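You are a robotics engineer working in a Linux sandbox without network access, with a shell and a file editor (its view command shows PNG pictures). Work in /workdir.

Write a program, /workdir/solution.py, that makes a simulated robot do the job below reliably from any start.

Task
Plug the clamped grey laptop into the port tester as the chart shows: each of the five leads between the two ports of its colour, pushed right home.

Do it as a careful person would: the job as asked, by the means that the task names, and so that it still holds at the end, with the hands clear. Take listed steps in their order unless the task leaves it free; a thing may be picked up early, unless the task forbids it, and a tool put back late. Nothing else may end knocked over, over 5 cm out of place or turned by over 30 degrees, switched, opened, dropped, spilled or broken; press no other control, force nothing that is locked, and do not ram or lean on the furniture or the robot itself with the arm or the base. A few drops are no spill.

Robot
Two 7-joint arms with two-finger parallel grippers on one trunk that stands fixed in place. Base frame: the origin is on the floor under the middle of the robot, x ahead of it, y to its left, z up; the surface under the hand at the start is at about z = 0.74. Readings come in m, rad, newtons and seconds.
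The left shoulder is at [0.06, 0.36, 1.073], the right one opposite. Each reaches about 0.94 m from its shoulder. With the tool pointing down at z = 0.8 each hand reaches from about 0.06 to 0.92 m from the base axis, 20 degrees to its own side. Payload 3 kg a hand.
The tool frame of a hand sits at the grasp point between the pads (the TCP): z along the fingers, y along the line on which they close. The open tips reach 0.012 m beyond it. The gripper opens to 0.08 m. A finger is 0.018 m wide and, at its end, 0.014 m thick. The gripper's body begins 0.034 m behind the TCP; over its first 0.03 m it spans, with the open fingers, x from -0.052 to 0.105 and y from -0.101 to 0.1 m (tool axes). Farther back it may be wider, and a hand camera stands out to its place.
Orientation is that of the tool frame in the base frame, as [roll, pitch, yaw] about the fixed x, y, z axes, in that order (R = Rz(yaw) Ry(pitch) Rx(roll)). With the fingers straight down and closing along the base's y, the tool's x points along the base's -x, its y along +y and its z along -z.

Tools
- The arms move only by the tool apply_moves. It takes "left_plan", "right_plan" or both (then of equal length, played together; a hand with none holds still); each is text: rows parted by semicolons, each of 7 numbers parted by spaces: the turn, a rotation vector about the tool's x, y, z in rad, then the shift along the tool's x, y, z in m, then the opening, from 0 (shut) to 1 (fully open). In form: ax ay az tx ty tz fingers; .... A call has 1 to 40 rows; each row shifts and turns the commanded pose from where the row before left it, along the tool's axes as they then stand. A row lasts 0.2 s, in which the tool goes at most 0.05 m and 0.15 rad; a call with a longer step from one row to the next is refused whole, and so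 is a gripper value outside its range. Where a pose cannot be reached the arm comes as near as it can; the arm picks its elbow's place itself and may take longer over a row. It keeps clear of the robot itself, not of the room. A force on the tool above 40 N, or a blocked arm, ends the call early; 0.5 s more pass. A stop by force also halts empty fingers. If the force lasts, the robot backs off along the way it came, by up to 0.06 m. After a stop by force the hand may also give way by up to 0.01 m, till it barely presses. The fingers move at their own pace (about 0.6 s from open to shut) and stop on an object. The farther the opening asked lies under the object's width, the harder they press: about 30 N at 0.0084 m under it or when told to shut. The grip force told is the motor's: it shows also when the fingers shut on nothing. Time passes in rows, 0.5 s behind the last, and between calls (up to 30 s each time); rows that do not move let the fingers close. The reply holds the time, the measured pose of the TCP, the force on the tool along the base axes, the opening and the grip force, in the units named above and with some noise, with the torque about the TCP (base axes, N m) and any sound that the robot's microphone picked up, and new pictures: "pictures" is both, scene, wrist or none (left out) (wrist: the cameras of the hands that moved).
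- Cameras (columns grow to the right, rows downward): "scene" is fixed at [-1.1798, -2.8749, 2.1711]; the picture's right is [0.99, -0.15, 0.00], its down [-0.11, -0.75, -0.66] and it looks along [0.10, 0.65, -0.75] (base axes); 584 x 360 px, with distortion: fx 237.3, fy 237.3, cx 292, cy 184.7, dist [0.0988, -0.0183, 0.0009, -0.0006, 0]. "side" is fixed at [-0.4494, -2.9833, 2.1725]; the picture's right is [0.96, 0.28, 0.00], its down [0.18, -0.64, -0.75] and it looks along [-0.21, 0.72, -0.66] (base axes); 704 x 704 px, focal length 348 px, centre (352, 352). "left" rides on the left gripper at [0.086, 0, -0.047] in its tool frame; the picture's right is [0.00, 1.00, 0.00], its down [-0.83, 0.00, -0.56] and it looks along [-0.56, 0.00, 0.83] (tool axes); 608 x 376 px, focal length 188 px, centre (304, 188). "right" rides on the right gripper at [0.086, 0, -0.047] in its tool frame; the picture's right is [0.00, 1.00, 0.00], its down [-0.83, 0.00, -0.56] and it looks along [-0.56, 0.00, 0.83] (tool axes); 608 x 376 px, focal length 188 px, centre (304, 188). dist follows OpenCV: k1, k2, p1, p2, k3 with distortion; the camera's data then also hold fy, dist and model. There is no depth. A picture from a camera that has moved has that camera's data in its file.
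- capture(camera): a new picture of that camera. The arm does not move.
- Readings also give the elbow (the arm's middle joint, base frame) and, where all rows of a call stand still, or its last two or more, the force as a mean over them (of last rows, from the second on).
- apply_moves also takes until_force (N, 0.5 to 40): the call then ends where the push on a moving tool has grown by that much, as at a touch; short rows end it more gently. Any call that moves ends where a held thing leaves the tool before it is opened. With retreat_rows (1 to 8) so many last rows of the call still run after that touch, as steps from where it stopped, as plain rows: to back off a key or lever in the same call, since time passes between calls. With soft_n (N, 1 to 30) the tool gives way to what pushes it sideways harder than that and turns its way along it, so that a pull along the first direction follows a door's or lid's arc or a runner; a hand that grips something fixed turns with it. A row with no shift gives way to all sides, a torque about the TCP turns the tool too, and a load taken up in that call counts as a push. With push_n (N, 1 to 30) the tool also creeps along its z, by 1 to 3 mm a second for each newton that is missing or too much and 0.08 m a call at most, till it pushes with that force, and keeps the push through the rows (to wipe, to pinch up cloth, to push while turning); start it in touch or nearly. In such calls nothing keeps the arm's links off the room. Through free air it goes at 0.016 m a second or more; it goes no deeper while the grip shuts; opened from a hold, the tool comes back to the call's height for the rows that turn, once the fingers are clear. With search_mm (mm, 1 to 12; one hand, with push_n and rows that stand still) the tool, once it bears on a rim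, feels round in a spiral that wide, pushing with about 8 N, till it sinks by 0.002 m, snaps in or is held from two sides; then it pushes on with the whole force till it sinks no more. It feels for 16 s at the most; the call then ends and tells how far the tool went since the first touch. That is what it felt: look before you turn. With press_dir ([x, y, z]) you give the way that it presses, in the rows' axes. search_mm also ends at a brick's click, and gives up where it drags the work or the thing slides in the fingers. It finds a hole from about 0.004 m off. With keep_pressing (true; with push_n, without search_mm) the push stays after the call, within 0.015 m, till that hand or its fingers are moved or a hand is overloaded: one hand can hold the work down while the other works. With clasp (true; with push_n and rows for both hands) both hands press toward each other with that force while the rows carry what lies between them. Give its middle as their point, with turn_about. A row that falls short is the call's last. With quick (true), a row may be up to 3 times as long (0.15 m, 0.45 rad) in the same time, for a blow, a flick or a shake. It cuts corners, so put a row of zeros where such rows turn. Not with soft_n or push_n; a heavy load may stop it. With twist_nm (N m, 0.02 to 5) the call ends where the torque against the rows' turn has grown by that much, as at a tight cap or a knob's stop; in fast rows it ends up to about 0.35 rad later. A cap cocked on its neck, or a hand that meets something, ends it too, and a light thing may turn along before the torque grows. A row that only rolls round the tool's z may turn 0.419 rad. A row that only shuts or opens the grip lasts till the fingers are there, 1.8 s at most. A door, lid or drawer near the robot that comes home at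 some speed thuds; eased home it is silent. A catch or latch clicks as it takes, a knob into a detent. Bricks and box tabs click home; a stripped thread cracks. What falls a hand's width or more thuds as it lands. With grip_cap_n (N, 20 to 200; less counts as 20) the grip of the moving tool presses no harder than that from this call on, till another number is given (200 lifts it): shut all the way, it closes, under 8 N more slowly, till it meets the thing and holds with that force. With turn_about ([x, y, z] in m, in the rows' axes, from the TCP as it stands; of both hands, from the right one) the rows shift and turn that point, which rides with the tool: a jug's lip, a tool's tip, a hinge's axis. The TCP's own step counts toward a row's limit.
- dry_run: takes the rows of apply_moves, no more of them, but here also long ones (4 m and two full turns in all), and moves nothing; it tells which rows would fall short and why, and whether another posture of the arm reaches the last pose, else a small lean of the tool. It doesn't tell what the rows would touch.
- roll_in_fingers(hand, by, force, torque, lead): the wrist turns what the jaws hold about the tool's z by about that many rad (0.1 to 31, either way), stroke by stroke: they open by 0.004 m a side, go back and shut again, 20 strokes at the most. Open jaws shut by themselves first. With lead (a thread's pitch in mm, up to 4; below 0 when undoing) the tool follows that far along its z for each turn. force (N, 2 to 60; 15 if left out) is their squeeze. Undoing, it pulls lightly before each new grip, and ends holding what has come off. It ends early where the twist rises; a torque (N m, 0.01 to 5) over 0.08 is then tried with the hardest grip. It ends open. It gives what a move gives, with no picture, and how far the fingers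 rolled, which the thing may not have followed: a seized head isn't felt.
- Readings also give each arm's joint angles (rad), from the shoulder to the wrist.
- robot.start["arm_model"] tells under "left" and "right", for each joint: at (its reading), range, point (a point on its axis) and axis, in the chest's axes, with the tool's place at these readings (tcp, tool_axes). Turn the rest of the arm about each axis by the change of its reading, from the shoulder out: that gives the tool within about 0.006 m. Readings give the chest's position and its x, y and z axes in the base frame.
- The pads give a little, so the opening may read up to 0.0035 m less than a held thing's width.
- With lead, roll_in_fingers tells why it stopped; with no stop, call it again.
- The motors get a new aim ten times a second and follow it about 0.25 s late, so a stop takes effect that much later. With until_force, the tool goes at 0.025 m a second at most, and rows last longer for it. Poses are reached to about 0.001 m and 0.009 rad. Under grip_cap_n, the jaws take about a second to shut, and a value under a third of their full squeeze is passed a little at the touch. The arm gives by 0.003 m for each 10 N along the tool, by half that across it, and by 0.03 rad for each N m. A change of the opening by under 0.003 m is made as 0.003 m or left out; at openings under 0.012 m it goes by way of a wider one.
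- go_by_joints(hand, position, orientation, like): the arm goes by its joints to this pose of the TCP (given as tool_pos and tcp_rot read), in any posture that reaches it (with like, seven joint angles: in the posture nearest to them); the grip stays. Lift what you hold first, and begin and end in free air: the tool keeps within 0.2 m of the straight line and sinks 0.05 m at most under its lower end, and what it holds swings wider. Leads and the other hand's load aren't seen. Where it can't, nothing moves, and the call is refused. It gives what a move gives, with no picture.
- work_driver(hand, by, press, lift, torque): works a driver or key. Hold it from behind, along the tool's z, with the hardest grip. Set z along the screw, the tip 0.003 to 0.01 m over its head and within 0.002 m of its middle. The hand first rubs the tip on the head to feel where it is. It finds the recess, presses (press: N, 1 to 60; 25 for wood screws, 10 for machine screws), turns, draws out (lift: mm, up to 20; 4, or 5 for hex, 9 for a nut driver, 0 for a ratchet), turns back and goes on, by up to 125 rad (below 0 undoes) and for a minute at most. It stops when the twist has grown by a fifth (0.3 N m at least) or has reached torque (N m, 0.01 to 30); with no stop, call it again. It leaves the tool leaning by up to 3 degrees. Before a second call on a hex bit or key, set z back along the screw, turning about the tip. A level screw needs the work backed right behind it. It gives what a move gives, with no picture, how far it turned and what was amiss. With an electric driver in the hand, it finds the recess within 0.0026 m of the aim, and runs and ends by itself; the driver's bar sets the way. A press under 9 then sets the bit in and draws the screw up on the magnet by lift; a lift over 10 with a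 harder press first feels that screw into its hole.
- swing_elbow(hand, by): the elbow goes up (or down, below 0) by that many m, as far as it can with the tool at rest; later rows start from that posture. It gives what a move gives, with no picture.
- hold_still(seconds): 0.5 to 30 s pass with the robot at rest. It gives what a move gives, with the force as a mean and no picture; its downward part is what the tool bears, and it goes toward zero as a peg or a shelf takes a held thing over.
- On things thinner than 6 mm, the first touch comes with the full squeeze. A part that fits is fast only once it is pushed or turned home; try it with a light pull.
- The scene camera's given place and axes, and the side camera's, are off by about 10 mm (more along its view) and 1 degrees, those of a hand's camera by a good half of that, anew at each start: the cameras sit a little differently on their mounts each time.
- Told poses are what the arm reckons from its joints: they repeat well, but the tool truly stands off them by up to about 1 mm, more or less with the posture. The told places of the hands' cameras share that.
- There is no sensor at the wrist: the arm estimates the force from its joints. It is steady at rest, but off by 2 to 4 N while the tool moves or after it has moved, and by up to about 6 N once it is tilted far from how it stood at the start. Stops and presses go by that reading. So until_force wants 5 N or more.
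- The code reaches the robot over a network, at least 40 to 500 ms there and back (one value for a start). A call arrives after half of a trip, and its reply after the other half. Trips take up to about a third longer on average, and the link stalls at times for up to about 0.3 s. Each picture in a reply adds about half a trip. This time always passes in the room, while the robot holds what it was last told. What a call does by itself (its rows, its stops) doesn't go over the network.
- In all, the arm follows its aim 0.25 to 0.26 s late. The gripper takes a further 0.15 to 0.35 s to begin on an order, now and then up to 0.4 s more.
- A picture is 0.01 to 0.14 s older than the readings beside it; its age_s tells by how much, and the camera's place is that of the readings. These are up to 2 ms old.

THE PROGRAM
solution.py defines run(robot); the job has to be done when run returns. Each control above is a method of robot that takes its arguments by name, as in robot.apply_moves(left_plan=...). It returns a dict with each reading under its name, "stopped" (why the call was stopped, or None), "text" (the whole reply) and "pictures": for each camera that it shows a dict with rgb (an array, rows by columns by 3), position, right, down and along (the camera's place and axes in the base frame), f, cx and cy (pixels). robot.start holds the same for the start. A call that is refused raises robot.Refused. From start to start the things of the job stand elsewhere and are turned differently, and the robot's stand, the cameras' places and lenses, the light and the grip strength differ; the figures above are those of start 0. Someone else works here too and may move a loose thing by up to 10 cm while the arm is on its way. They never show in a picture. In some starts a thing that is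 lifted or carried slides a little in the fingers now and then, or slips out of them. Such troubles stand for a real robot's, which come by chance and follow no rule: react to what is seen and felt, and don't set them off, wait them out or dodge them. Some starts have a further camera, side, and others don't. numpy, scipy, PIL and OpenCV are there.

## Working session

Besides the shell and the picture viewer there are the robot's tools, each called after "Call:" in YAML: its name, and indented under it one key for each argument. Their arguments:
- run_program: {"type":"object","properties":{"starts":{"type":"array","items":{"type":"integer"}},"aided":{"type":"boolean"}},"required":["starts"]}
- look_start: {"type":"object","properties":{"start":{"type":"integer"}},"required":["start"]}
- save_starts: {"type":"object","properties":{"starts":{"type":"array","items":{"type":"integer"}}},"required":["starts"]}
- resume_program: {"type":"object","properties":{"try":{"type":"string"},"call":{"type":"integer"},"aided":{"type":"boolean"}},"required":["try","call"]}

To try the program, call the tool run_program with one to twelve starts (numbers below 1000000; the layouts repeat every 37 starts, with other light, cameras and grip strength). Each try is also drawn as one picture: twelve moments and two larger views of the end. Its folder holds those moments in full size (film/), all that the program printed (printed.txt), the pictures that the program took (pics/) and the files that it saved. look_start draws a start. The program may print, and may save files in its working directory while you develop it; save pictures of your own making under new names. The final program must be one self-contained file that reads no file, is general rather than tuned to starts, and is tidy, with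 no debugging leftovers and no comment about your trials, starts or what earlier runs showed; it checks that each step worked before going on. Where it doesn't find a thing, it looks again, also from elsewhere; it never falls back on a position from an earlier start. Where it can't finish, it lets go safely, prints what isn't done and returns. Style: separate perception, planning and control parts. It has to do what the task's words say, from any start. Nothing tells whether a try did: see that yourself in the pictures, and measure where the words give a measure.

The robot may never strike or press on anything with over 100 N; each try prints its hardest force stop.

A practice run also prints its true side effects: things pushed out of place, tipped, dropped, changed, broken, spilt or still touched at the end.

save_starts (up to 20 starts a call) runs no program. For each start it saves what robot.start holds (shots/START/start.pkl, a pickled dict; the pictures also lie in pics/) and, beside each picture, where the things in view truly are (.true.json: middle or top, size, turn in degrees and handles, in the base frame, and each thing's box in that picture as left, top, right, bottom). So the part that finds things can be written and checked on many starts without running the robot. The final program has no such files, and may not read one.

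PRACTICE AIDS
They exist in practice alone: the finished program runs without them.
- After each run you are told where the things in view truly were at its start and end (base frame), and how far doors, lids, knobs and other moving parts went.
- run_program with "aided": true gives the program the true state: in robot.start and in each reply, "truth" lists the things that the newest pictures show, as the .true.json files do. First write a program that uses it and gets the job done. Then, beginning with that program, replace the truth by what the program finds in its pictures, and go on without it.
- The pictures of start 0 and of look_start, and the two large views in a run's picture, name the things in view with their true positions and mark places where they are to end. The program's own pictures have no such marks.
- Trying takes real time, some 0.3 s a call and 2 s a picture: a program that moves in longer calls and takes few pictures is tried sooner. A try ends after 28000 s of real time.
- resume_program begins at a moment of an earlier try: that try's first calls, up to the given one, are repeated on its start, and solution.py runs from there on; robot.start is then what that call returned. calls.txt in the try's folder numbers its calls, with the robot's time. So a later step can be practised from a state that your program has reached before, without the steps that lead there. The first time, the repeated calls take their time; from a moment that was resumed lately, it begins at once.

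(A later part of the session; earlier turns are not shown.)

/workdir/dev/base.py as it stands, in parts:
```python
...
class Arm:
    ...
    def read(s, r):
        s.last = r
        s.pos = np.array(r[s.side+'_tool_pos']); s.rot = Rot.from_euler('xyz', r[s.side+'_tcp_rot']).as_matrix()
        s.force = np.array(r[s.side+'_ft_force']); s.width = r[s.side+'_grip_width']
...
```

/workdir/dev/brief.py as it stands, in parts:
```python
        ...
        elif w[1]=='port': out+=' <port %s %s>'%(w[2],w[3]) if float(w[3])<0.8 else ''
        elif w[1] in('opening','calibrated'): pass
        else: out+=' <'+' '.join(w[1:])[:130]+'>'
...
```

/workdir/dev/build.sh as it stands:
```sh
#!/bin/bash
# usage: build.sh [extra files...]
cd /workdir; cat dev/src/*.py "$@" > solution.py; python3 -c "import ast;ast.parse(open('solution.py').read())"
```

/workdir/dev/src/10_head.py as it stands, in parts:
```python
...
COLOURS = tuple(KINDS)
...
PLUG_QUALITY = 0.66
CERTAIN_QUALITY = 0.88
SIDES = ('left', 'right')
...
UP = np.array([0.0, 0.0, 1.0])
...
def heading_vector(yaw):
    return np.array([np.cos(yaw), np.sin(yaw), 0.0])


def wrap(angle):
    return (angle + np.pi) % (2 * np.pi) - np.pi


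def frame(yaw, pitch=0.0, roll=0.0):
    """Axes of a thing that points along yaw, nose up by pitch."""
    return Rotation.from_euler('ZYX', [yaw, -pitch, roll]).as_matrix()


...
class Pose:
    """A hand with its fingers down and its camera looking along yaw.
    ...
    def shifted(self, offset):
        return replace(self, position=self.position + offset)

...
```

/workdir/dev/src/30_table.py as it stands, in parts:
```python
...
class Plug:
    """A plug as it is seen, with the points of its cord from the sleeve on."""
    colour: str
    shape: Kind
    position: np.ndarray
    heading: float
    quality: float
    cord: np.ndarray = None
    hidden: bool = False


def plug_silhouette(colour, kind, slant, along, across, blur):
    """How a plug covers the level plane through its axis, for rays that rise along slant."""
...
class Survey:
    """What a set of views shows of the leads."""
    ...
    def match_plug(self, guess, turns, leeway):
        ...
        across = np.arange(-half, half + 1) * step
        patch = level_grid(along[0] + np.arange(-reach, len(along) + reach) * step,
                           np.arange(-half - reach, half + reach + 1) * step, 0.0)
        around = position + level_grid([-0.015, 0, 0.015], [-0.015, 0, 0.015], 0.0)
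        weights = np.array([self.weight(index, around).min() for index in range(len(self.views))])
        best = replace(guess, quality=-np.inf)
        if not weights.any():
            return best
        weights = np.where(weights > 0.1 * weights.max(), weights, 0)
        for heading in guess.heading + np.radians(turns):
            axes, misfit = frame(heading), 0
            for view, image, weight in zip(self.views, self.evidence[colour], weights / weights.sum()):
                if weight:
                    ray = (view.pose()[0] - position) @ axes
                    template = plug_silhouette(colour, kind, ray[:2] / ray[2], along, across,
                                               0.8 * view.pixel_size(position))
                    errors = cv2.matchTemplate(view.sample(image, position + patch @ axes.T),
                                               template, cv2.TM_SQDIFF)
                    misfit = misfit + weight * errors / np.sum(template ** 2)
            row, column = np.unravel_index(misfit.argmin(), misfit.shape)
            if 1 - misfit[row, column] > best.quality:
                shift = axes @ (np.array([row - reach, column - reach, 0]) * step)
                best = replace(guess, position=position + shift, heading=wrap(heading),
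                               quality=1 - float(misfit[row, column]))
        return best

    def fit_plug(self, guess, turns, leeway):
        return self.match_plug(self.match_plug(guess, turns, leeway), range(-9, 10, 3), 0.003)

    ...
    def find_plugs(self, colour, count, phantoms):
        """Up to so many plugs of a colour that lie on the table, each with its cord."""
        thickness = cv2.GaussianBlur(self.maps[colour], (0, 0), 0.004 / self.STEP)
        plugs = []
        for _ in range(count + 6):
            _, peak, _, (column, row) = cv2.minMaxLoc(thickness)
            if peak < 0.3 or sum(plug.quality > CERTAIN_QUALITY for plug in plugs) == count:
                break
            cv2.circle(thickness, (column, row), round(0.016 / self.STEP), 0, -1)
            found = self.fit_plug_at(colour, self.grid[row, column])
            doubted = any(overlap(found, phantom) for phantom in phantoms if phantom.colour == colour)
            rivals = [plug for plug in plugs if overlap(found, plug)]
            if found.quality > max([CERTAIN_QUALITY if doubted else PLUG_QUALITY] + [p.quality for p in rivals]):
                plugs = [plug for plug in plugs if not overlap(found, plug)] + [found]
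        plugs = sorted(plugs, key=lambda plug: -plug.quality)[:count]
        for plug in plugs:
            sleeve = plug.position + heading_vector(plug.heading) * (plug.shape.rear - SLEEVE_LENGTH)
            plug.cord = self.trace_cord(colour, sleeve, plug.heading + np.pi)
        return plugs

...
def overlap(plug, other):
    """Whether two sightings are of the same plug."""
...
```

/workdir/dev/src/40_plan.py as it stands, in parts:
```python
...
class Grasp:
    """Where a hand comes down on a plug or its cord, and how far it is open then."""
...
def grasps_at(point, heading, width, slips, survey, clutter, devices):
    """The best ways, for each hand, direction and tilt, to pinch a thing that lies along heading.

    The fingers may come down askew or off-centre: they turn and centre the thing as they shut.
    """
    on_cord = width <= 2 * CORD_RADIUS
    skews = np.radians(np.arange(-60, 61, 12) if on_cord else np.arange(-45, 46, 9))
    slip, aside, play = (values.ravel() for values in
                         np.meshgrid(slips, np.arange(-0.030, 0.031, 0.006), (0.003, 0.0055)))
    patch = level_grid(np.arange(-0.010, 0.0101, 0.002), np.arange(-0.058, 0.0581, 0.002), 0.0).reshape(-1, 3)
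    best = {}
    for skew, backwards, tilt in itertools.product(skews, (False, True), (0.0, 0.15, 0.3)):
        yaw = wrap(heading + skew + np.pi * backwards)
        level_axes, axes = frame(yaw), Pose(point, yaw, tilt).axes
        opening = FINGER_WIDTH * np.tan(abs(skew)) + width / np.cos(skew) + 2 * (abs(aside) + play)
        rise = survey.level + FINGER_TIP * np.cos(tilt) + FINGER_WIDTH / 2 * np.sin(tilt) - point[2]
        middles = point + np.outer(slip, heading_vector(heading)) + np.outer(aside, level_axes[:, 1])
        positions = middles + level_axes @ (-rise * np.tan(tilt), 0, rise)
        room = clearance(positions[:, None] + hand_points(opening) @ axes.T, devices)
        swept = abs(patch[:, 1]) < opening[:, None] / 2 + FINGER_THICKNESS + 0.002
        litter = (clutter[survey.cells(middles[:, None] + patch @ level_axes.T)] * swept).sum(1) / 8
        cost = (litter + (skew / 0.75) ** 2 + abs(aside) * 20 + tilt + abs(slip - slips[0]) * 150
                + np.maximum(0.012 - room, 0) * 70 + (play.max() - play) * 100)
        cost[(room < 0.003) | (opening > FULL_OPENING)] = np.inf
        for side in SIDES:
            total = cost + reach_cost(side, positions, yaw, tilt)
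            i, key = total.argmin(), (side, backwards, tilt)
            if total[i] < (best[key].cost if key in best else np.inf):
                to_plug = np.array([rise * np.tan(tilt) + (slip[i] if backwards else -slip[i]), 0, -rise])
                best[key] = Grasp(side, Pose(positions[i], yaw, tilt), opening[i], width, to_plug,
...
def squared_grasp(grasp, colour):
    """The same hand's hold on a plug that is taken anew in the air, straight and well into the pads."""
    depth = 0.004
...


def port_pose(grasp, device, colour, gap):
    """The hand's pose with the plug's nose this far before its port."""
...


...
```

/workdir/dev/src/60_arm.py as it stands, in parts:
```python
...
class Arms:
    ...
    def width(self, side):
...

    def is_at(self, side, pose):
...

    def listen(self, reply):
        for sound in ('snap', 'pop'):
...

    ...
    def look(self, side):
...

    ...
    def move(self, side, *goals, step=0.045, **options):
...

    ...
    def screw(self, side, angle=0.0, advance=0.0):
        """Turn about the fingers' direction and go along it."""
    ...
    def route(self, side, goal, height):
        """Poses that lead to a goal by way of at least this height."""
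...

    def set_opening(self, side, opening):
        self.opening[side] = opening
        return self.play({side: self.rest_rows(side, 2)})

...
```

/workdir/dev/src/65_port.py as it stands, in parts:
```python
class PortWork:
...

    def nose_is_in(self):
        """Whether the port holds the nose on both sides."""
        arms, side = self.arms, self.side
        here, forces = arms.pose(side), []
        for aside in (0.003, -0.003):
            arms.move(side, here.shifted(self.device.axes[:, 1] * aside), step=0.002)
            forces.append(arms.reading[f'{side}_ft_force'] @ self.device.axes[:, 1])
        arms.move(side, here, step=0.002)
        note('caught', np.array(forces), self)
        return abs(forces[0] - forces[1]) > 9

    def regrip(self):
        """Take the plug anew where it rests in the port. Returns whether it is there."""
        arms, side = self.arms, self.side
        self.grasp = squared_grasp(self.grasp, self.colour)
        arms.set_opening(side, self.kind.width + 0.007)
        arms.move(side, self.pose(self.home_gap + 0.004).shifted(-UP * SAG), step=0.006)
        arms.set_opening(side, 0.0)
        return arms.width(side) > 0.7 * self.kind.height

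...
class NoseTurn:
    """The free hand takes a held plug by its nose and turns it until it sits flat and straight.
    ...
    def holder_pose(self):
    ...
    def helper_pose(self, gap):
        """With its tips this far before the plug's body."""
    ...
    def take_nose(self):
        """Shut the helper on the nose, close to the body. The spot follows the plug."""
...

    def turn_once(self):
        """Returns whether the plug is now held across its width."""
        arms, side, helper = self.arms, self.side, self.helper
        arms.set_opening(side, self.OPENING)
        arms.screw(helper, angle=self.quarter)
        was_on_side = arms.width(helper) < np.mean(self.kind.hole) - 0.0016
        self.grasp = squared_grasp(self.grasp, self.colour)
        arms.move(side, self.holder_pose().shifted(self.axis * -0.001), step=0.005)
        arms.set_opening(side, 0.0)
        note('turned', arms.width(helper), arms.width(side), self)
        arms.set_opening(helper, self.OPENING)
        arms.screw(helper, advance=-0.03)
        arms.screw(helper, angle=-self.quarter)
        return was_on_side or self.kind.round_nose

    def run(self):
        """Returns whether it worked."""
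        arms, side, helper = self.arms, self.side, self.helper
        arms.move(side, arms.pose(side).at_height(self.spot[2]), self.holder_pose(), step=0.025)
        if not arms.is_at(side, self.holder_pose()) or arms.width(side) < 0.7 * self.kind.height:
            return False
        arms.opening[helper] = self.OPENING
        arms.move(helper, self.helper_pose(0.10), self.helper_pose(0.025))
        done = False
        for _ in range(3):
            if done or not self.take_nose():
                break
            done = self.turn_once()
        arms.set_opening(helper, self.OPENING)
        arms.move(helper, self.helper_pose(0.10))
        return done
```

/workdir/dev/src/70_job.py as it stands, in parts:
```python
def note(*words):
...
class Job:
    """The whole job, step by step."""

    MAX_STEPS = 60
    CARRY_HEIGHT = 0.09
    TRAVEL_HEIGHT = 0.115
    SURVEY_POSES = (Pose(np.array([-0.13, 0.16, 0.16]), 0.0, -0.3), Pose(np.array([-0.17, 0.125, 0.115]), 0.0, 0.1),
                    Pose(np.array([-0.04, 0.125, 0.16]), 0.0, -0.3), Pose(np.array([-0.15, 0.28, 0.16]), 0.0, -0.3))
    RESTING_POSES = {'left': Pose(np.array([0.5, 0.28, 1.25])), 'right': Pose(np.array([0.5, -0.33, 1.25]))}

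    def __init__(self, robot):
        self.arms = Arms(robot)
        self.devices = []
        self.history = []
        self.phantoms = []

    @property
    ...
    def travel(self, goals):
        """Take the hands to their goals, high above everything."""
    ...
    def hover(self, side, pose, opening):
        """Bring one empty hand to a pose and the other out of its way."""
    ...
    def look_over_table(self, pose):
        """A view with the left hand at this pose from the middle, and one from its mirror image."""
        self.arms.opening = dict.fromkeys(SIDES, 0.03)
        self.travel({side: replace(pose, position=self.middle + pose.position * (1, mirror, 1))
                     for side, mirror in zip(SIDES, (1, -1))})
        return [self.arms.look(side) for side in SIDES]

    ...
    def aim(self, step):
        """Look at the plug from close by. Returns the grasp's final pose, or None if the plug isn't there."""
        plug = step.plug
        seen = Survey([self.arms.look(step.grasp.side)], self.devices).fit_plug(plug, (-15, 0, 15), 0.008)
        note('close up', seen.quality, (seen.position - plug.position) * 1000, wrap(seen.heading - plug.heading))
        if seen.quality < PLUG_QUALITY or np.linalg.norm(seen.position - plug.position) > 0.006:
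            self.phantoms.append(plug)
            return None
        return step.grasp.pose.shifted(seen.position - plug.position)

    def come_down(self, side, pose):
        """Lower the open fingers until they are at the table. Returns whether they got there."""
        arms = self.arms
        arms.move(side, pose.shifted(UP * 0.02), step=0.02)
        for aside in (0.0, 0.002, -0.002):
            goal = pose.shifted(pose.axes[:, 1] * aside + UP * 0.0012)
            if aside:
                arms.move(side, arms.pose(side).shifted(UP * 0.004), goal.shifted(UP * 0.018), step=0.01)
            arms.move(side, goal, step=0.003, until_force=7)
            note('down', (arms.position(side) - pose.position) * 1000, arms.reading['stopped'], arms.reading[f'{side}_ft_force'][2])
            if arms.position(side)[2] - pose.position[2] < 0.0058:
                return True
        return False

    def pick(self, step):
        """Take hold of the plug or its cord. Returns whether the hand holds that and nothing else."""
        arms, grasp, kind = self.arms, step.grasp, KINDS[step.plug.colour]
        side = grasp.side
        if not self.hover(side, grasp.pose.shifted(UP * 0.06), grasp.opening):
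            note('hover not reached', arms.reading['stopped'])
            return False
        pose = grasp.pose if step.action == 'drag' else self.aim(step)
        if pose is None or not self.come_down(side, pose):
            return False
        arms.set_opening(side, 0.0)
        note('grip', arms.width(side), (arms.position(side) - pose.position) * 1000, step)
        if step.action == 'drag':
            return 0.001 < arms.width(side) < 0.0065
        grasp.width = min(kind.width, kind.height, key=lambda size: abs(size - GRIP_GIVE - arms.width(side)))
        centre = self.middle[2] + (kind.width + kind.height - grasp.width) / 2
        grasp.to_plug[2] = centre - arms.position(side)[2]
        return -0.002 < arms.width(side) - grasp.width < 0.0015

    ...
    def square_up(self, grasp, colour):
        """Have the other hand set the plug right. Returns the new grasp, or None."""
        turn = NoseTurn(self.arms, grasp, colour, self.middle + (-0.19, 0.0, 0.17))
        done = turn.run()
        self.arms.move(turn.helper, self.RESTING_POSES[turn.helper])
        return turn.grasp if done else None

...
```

View /workdir/view/a.png

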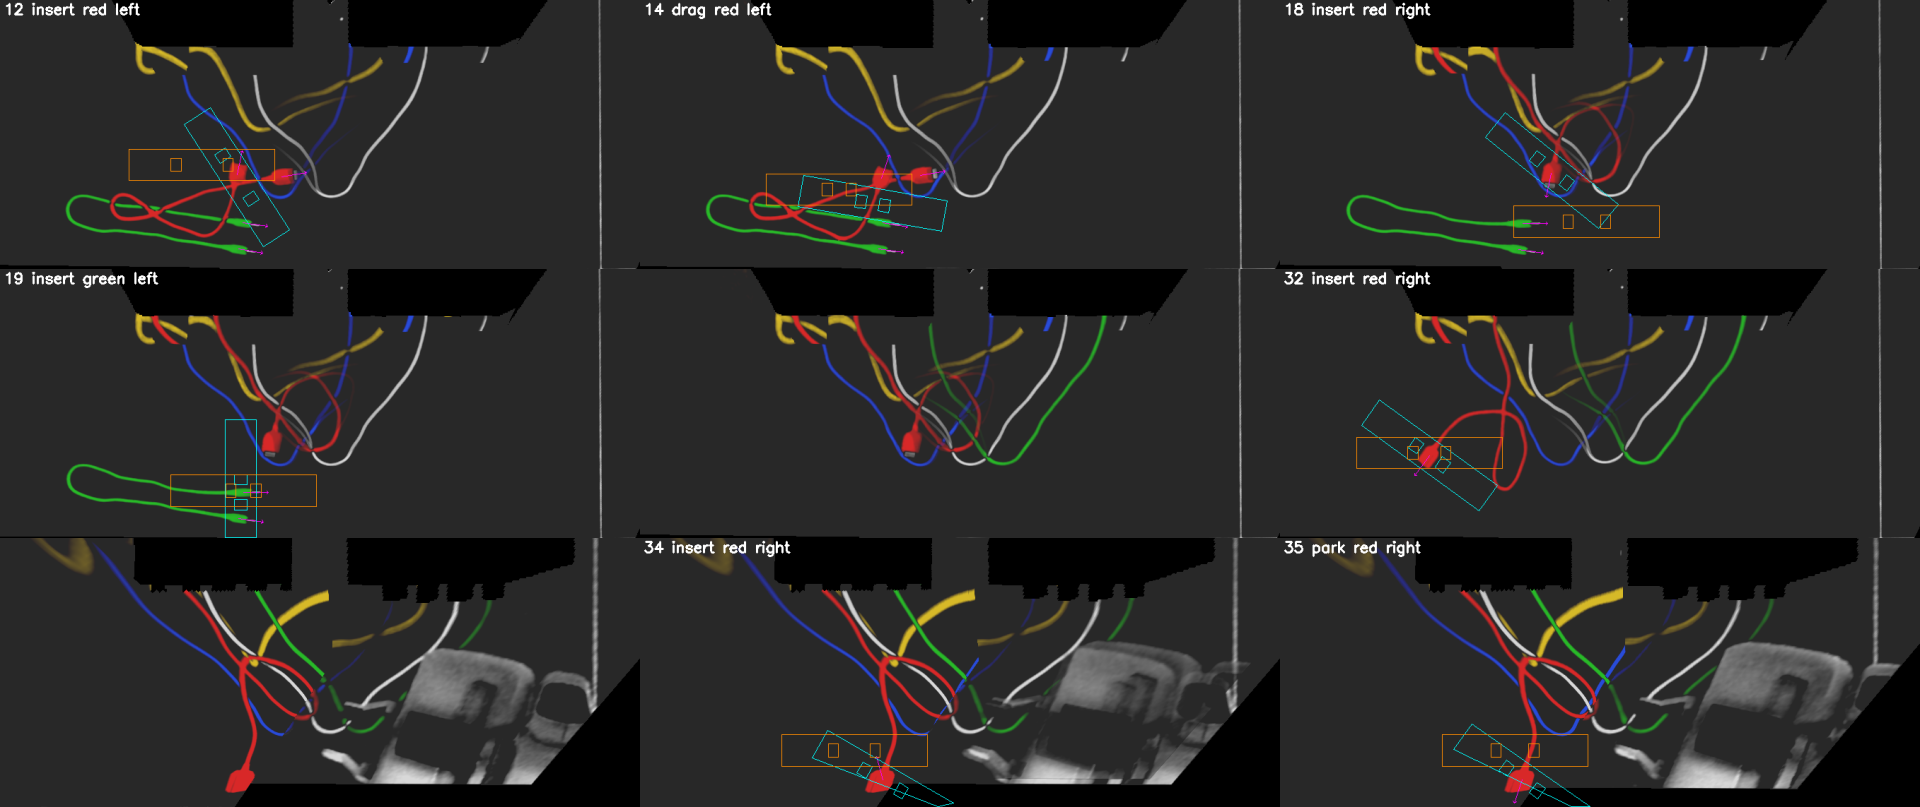

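```bash
cd /workdir && grep -h " search " runs/017_start*/log.txt | grep -v SNAP | cut -c1-110; grep -h " search .*SNAP" runs/017_start*/log.txt | python3 -c "
import sys,re,numpy as np
a=np.array([[float(x) for x in re.search(r'\[(.*?)\]',l).group(1).split()]+[float(x) for x in re.search(r'port (\S+ \S+ \S+)',l).group(1).split()] for l in sys.stdin]);print(a.mean(0).round(1),a.std(0).round(1))"
grep -h " carried .*port" runs/017_start*/log.txt | python3 -c "
import sys,re,numpy as np
a=np.array([[float(x) for x in re.search(r'port (\S+ \S+ \S+)',l).group(1).split()] for l in sys.stdin]);a=a[abs(a[:,2])<8];print(np.median(a,0).round(1),a.std(0).round(1))"
python3 - <<'E'
p='dev/src/30_table.py'; s=open(p).read()
s=s.replace('''    """A plug as it is seen, with the points of its cord from the sleeve on."""''','''    """A plug as it is seen, with the points of its cord from the sleeve on.

    It is taken to lie on the table. For each metre that it lies higher, it is truly farther by sight.
    """''')
s=s.replace("    hidden: bool = False\n","    sight: np.ndarray = None\n    hidden: bool = False\n")
s=s.replace('''        weights = np.where(weights > 0.1 * weights.max(), weights, 0)
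        for heading in guess.heading + np.radians(turns):
            axes, misfit = frame(heading), 0
            for view, image, weight in zip(self.views, self.evidence[colour], weights / weights.sum()):
                if weight:
                    ray = (view.pose()[0] - position) @ axes
                    template = plug_silhouette(colour, kind, ray[:2] / ray[2], along, across,
''','''        weights = np.where(weights > 0.1 * weights.max(), weights, 0)
        weights /= weights.sum()
        rays = np.array([view.pose()[0] - position for view in self.views])
        rays /= rays[:, 2:]
        for heading in guess.heading + np.radians(turns):
            axes, misfit = frame(heading), 0
            for view, image, weight, ray in zip(self.views, self.evidence[colour], weights, rays @ axes):
                if weight:
                    template = plug_silhouette(colour, kind, ray[:2], along, across,
''')
s=s.replace("heading=wrap(heading),\n                               quality","heading=wrap(heading), sight=weights @ rays,\n                               quality")
s=s.replace('''            doubted = any(overlap(found, phantom) for phantom in phantoms if phantom.colour == colour)
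            rivals = [plug for plug in plugs if overlap(found, plug)]
            if found.quality > max([CERTAIN_QUALITY if doubted else PLUG_QUALITY] + [p.quality for p in rivals]):
''','''            found.quality -= 0.1 * sum(overlap(found, phantom) for phantom in phantoms if phantom.colour == colour)
            if found.quality > max([PLUG_QUALITY] + [plug.quality for plug in plugs if overlap(found, plug)]):
''')
s=s.rstrip('\n')+'''


def triangulate(far, near):
    """Where a plug is that was seen from afar and from near by, and how far the sightings disagree."""
    parallax, apart = far.sight - near.sight, near.position - far.position
    rise = np.clip(parallax @ apart / (parallax @ parallax + 0.05), 0.0, 0.02)
    rise = rise if rise > 0.003 else 0.0
    return near.position + rise * near.sight, np.linalg.norm(apart - rise * parallax)


'''
open(p,'w').write(s)

p='dev/src/40_plan.py'; s=open(p).read()
s=s.replace('''    skews = np.radians(np.arange(-60, 61, 12) if on_cord else np.arange(-45, 46, 9))
''','''    skews = np.radians(np.linspace(-1, 1, 11) * (60 if on_cord else np.interp(width, (0.015, 0.021), (45, 27))))
''')
s=s.replace("cost = (litter + (skew","cost = (litter * (1 + on_cord) + (skew")
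s=s.replace("The fingers may come down askew or off-centre: they turn and centre the thing as they shut.","The fingers may come down askew or off-centre: they turn and centre the thing as they shut,\n    unless it is so wide that they catch it by its corners.")
open(p,'w').write(s)

p='dev/src/60_arm.py'; s=open(p).read()
s=s.replace('''    def set_opening(self''','''    def restore_posture(self, side, goal):
        """Go to a goal by the joints, if the arm fell short of it or its elbow or wrist has wandered."""
        joints = self.reading[f'{side}_joint angles']
        note('joints', side, np.array(joints), self.is_at(side, goal))
        if self.is_at(side, goal) and abs(joints[0] - joints[2]) < 0.5 and abs(joints[4]) < 0.6:
            return
        try:
            self.reading = self.listen(self.robot.go_by_joints(
                hand=side, position=goal.position.tolist(), like=list(self.robot.start[f'{side}_joint angles']),
                orientation=Rotation.from_matrix(goal.axes).as_euler('xyz').tolist()))
            note('restored', side, np.array(self.reading[f'{side}_joint angles']), self.is_at(side, goal), self.reading['stopped'])
        except self.robot.Refused as refusal:
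            print(f'The {side} arm keeps its posture:', refusal)

    def set_opening(self''')
open(p,'w').write(s)

p='dev/src/65_port.py'; s=open(p).read()
a=s.index("    def nose_is_in"); b=s.index("    def regrip")
s=s[:a]+'''    def nose_is_in(self):
        return (self.arms.position(self.side) - self.pose(0.0).position) @ self.ahead > 0.0035

'''+s[b:]
a=s.index("    def turn_once")
s=s[:a]+'''    def turn_once(self):
        """Returns whether the plug is now held across its width."""
        arms, side, helper = self.arms, self.side, self.helper
        arms.set_opening(side, self.OPENING)
        turned = arms.screw(helper, angle=self.quarter)
        was_on_side = arms.width(helper) < np.mean(self.kind.hole) - 0.0016
        self.grasp = squared_grasp(self.grasp, self.colour)
        arms.move(side, self.holder_pose().shifted(self.axis * -0.001), step=0.005)
        arms.set_opening(side, 0.0)
        note('turned', arms.width(helper), arms.width(side), self)
        arms.set_opening(helper, self.OPENING)
        arms.screw(helper, advance=-0.03)
        rolled = Rotation.from_matrix(arms.axes(helper).T @ self.helper_pose(0.0).axes).as_rotvec()
        arms.screw(helper, angle=rolled[2])
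        return turned and (was_on_side or self.kind.round_nose)

    def holding(self):
        return self.arms.width(self.side) > 0.7 * self.kind.height

    def run(self, helper_rest):
        """Returns whether it worked. The hands swing round while upright, so that no wrist flips over."""
        arms, side, helper = self.arms, self.side, self.helper
        upright = Pose(self.spot - UP * 0.03, self.yaw)
        waiting = Pose(self.spot + heading_vector(self.yaw) * 0.2 + UP * 0.08, -self.yaw)
        arms.move(side, *arms.route(side, upright, upright.position[2]), self.holder_pose(), step=0.025)
        done = False
        if self.holding() and arms.is_at(side, self.holder_pose()):
            way = [waiting, self.helper_pose(0.12)] if helper == 'right' else [self.helper_pose(0.12)]
            arms.opening[helper] = self.OPENING
            arms.move(helper, *way, self.helper_pose(0.025))
            for _ in range(3):
                if done or not self.holding() or not self.take_nose():
                    break
                done = self.turn_once()
            arms.set_opening(helper, self.OPENING)
            arms.move(helper, *way[::-1], helper_rest)
        arms.move(side, upright, step=0.025)
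        return done and self.holding()


'''
open(p,'w').write(s)

p='dev/src/70_job.py'; s=open(p).read()
s=s.replace("np.array([0.5, 0.28, 1.25])","np.array([0.6, 0.27, 1.25])").replace("np.array([0.5, -0.33, 1.25])","np.array([0.6, -0.33, 1.25])")
s=s.replace('''        self.travel({side: replace(pose, position=self.middle + pose.position * (1, mirror, 1))
                     for side, mirror in zip(SIDES, (1, -1))})
''','''        goals = {side: replace(pose, position=self.middle + pose.position * (1, mirror, 1))
                 for side, mirror in zip(SIDES, (1, -1))}
        self.travel(goals)
        if pose is self.SURVEY_POSES[0]:
            for side in SIDES:
                self.arms.restore_posture(side, goals[side])
''')
a=s.index("        seen = Survey([self.arms.look"); b=s.index("    def come_down")
s=s[:a]+'''        seen = Survey([self.arms.look(step.grasp.side)], self.devices).fit_plug(plug, (-15, 0, 15), 0.012)
        if seen.quality < PLUG_QUALITY:
            note('close up', seen.quality)
            self.phantoms.append(plug)
            return None
        position, disagreement = triangulate(plug, seen)
        note('close up', seen.quality, (position - plug.position) * 1000, disagreement * 1000, wrap(seen.heading - plug.heading))
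        return step.grasp.pose.shifted(position - plug.position) if disagreement < 0.006 else None

'''+s[b:]
s=s.replace('''        centre = self.middle[2] + (kind.width + kind.height - grasp.width) / 2
        grasp.to_plug[2] = centre - arms.position(side)[2]
''','''        raised = pose.position[2] - grasp.pose.position[2]
        middle = self.middle[2] + raised + (kind.width + kind.height - grasp.width) / 2
        grasp.to_plug[2] = middle - arms.position(side)[2]
''')
s=s.replace('''        done = turn.run()
        self.arms.move(turn.helper, self.RESTING_POSES[turn.helper])
        return turn.grasp if done else None''','''        return turn.grasp if turn.run(self.RESTING_POSES[turn.helper]) else None''')
open(p,'w').write(s)
E
cat > dev/exp_posture.py <<'E'


def _work(job):
    arms = job.arms; arms.MAX_ROWS = 5
    play = arms.robot.apply_moves; seen = []
    class Spy:
        def __getattr__(_, k): return getattr(robot, k)
        def apply_moves(_, **k):
            r = play(**k); seen.append([r['left_elbow'][1], r['right_elbow'][2], r['left_joint angles'][5], r['right_joint angles'][5], r['right_joint angles'][6], r['left_joint angles'][6]]); return r
    robot = arms.robot; arms.robot = Spy()
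    NoseTurn.holding = lambda self: True
    def take(self):
        self.arms.move(self.helper, self.helper_pose(0.0)); note('at', arms.is_at(self.helper, self.helper_pose(0.0)), np.array(arms.reading['left_joint angles']), np.array(arms.reading['right_joint angles'])); return True
    NoseTurn.take_nose = take
    for side, y, yaw, tilt in (('left', 0.1, -1.5, 0.3), ('right', -0.1, 1.5, 0.3), ('right', 0.1, -1.0, 0.0), ('left', -0.1, 1.0, 0.0)):
        job.look_over_table(job.SURVEY_POSES[0])
        pose = Pose(job.middle + (-0.26, y, 0.09), yaw, tilt)
        job.hover(side, pose, 0.03)
        g = squared_grasp(Grasp(side, pose, 0.0, 0.0, np.zeros(3), False, 0.0), 'green')
        print(side, bool(job.square_up(g, 'green')), file=_LOG)
        goal = port_pose(g, job.devices[side == 'right'], 'red', 0.03).shifted(UP * 0.03)
        arms.move(side, goal); note('port', arms.is_at(side, goal))
        print('   min', np.min(seen, 0).round(2), 'max', np.max(seen, 0).round(2), file=_LOG); seen.clear()
    job.look_over_table(job.SURVEY_POSES[0])
    for p in job.SURVEY_POSES[1:]: job.look_over_table(p); note('survey', arms.position('left'), arms.reading['left_elbow'][1])
    for d in job.devices: d.seated = set(COLOURS)
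Job.work = _work
E
dev/build.sh dev/debug.py dev/exp_posture.py
```

```text
 404.0 search [-2.8 -0.5 1.2] {v89 hand 0 -7 p-6 port -3.0 -0.5 2.8 ext5}
 650.5 search [-2.9 -1.9 9.5] {v137 hand -5 -9 p8 port -8.0 -1.5 9.8 ext16}
 710.4 search [3.9 -0.1 0.6] {v142 hand -4 -6 p3 port -1.0 -0.5 -0.2 ext3}
 143.8 search [-4.5 -0.3 -3.9] {v33 hand 1 -5 p6 port -5.5 -0.2 -1.0 ext4}
 442.1 search [-6.7 0.7 1] {v77 hand 3 -5 p-7 port -7.3 0.5 4.6 ext6}
 163.3 search [-1.9 1.1 1.5] {v42 hand -0 -6 p-5 port -2.4 1.0 3.4 ext4}
[0.5 0.2 0.1 0.8 0.1 1.4] [1.8 0.6 0.6 0.6 0.7 0.6]
[-38.9   0.    1.6] [2.9 0.7 1. ]
```

Call:
run_program:
  starts: [1,6]
  aided: true

```text
start 1: the program ran to its end; ended at 256 s after 201 calls; force stops 0; side effects: none; picture: runs/018_start1/film.png
truly, at the start (base frame, m): yellow power lead middle [0.449, 0.113, 0.743]; yellow power plug middle [0.494, -0.011, 0.745], turned -149.0 degrees; yellow power plug middle [0.461, -0.03, 0.745], turned -149.0 degrees; blue network lead middle [0.403, -0.223, 0.745]; blue network plug middle [0.503, -0.12, 0.747], turned -35.0 degrees; blue network plug middle [0.474, -0.1, 0.747], turned -30.0 degrees; red screen lead middle [0.383, 0.167, 0.743]; red screen plug middle [0.424, 0.033, 0.745], turned -170.0 degrees; red screen plug middle [0.387, 0.026, 0.745], turned -170.0 degrees; white data lead middle [0.355, -0.226, 0.744]; white data plug middle [0.4, -0.093, 0.745], turned -17.0 degrees; port test chart middle [0.786, -0.235, 0.873], turned -90.0 degrees
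truly, at the end (base frame, m): yellow power lead middle [0.449, 0.113, 0.743]; yellow power plug middle [0.494, -0.011, 0.745], turned -149.0 degrees; yellow power plug middle [0.461, -0.03, 0.745], turned -149.0 degrees; blue network lead middle [0.403, -0.223, 0.745]; blue network plug middle [0.503, -0.12, 0.747], turned -35.0 degrees; blue network plug middle [0.474, -0.1, 0.747], turned -30.0 degrees; red screen lead middle [0.383, 0.167, 0.743]; red screen plug middle [0.424, 0.033, 0.745], turned -170.0 degrees; red screen plug middle [0.387, 0.026, 0.745], turned -170.0 degrees; white data lead middle [0.355, -0.226, 0.744]; white data plug middle [0.4, -0.093, 0.745], turned -17.0 degrees; white data plug middle [0.363, -0.087, 0.745], turned -13.0 degrees; green sound lead middle [0.324, 0.225, 0.742]; green sound plug middle [0.322, 0.082, 0.745], turned 172.0 degrees; green sound plug middle [0.284, 0.088, 0.745], turned 172.0 degrees

start 6: the program ran to its end; ended at 243 s after 195 calls; force stops 0; side effects: none; picture: runs/018_start6/film.png
truly, at the start (base frame, m): yellow power lead middle [0.763, 0.239, 0.743]; yellow power plug middle [0.704, 0.111, 0.745], turned 147.0 degrees; yellow power plug middle [0.672, 0.132, 0.745], turned 147.0 degrees; blue network lead middle [0.741, -0.183, 0.743]; blue network plug middle [0.729, -0.041, 0.747], turned 13.0 degrees; blue network plug middle [0.692, -0.049, 0.747], turned 13.0 degrees; red screen lead middle [0.634, 0.234, 0.743]; red screen plug middle [0.61, 0.096, 0.745], turned 163.0 degrees; red screen plug middle [0.574, 0.107, 0.745], turned 163.0 degrees; white data lead middle [0.565, -0.172, 0.743]; white data plug middle [0.572, -0.031, 0.745], turned 5.0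 degrees; white data plug middle [0.534, -0.034, 0.745], turned 5.0 degrees; green sound lead middle [0.491, 0.339, 0.742]; green sound plug middle [0.53, 0.201, 0.745], turned -172.0 degrees; green sound plug middle [0.492, 0.196, 0.745], turned -172.0 degrees
truly, at the end (base frame, m): yellow power lead middle [0.763, 0.239, 0.743]; yellow power plug middle [0.704, 0.111, 0.745], turned 147.0 degrees; yellow power plug middle [0.672, 0.132, 0.745], turned 147.0 degrees; blue network lead middle [0.741, -0.183, 0.743]; blue network plug middle [0.729, -0.041, 0.747], turned 13.0 degrees; blue network plug middle [0.692, -0.049, 0.747], turned 13.0 degrees; red screen lead middle [0.634, 0.234, 0.743]; red screen plug middle [0.61, 0.096, 0.745], turned 163.0 degrees; red screen plug middle [0.574, 0.107, 0.745], turned 163.0 degrees; white data lead middle [0.565, -0.172, 0.743]; white data plug middle [0.572, -0.031, 0.745], turned 5.0 degrees; white data plug middle [0.534, -0.034, 0.745], turned 5.0 degrees; green sound lead middle [0.491, 0.339, 0.742]; green sound plug middle [0.53, 0.201, 0.745], turned -172.0 degrees; green sound plug middle [0.492, 0.196, 0.745], turned -172.0 degrees
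```

```bash
cd /workdir && grep -v -E "turned|calibrated" runs/018_start1/log.txt | cut -c1-150; grep -E "min|STOP|restored|False" runs/018_start6/log.txt | cut -c1-150
```

```text
  17.4 joints left [-0.5 0.2 1 2.4 -0 0.9 0.5] True
  19.5 restored left [0.3 0.1 0.1 2.4 0.2 0.9 0.4] True None
  19.5 joints right [-0.7 0.1 1.1 2.4 -0 0.9 0.4] True
  22.3 restored right [0.4 0.1 -0 2.4 0.1 0.9 0.3] True None
  42.1 at True [0.3 0.1 0.6 2.5 1.1 0.3 -1.7] [2 -1.4 -1.7 2.7 0.9 -0 -2.5]
left True
  69.9 port True
   min [ 0.24  1.1   0.05 -0.04 -2.53 -1.87] max [0.35 1.4  0.92 1.52 0.48 0.66]
  74.3 joints left [0.7 0.1 -0.2 2.4 0.2 0.9 0.3] True
  75.8 restored left [0.4 0.1 0.1 2.4 0.2 0.9 0.4] True None
  75.8 joints right [0.4 0.1 -0 2.4 0.1 0.9 0.3] True
  94.8 at True [0.7 0 0.1 2.5 0.5 0.4 -1.2] [0.4 0.3 -0.1 2.6 1.9 1.5 -2.9]
right True
 122.1 port True
   min [ 0.29  1.35  0.4  -0.07 -2.93 -1.18] max [0.38 1.4  1.53 1.49 0.29 0.4 ]
 126.2 joints left [0.4 0.1 0.1 2.4 0.2 0.9 0.4] True
 126.2 joints right [1.2 0.1 -0.9 2.4 0.2 0.9 0.2] True
 128.4 restored right [0.6 0.1 -0.2 2.4 0.1 0.9 0.3] True None
 152.4 at True [0.8 0 0 2.5 0.5 0.4 -1.2] [0.2 0.1 0.2 2.7 1.9 1.1 -2.8]
right True
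 177.9 port True
   min [ 0.29  1.35  0.4   0.3  -2.8  -1.2 ] max [0.38 1.39 1.53 1.08 2.04 0.43]
 182.2 joints left [0.5 0.1 0 2.4 0.2 0.9 0.4] True
 182.2 joints right [0.5 0.1 -0.1 2.4 0.1 0.9 0.3] True
 183.1 restored right [0.5 0.1 -0.1 2.4 0.1 0.9 0.3] True None
 206.4 at True [0.7 0.1 0.2 2.5 0.3 0.4 -1] [2 -1.4 -1.7 2.7 0.9 -0 -2.5]
left True
 234.4 port True
   min [ 0.17  1.1   0.44 -0.04 -2.54 -0.96] max [0.35 1.4  1.23 1.53 0.28 2.03]
 238.6 joints left [0.7 0.1 -0.2 2.4 0.2 0.9 0.3] True
 240.0 restored left [0.4 0.1 0.1 2.4 0.2 0.9 0.4] True None
 240.0 joints right [0.4 0.1 -0 2.4 0.1 0.9 0.3] True
 242.1 survey [0.4 0.1 0.9] 0.295
 244.2 survey [0.5 0.1 0.9] 0.2901
 247.3 survey [0.4 0.3 0.9] 0.3412
   min [ 0.33  1.17  0.26  0.35 -2.44 -1.49] max [0.41 1.39 1.15 1.53 0.63 0.25]
   min [ 0.3   1.01  0.66  0.18 -2.06 -1.56] max [0.35 1.37 1.52 1.33 0.58 0.17]
 122.1 restored right [0.5 0.7 0 1.4 0.1 1.3 0.4] True None
   min [ 0.3   1.11  0.65  0.1  -1.75 -1.57] max [0.35 1.27 1.53 1.29 1.83 0.17]
   min [ 0.23  1.26  0.55  0.72 -2.57 -1.28] max [0.34 1.39 1.25 1.52 0.4  1.61]
```

```bash
cd /workdir && sed -i "/note('joints'/d" dev/src/60_arm.py && sed -i "s/elif w\[1\] in('opening','calibrated'): pass/elif w[1] in('opening','calibrated') or w[1]=='restored' and 'True None' in l: pass/" dev/brief.py && dev/build.sh dev/debug.py
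```

```text
(no output)
```

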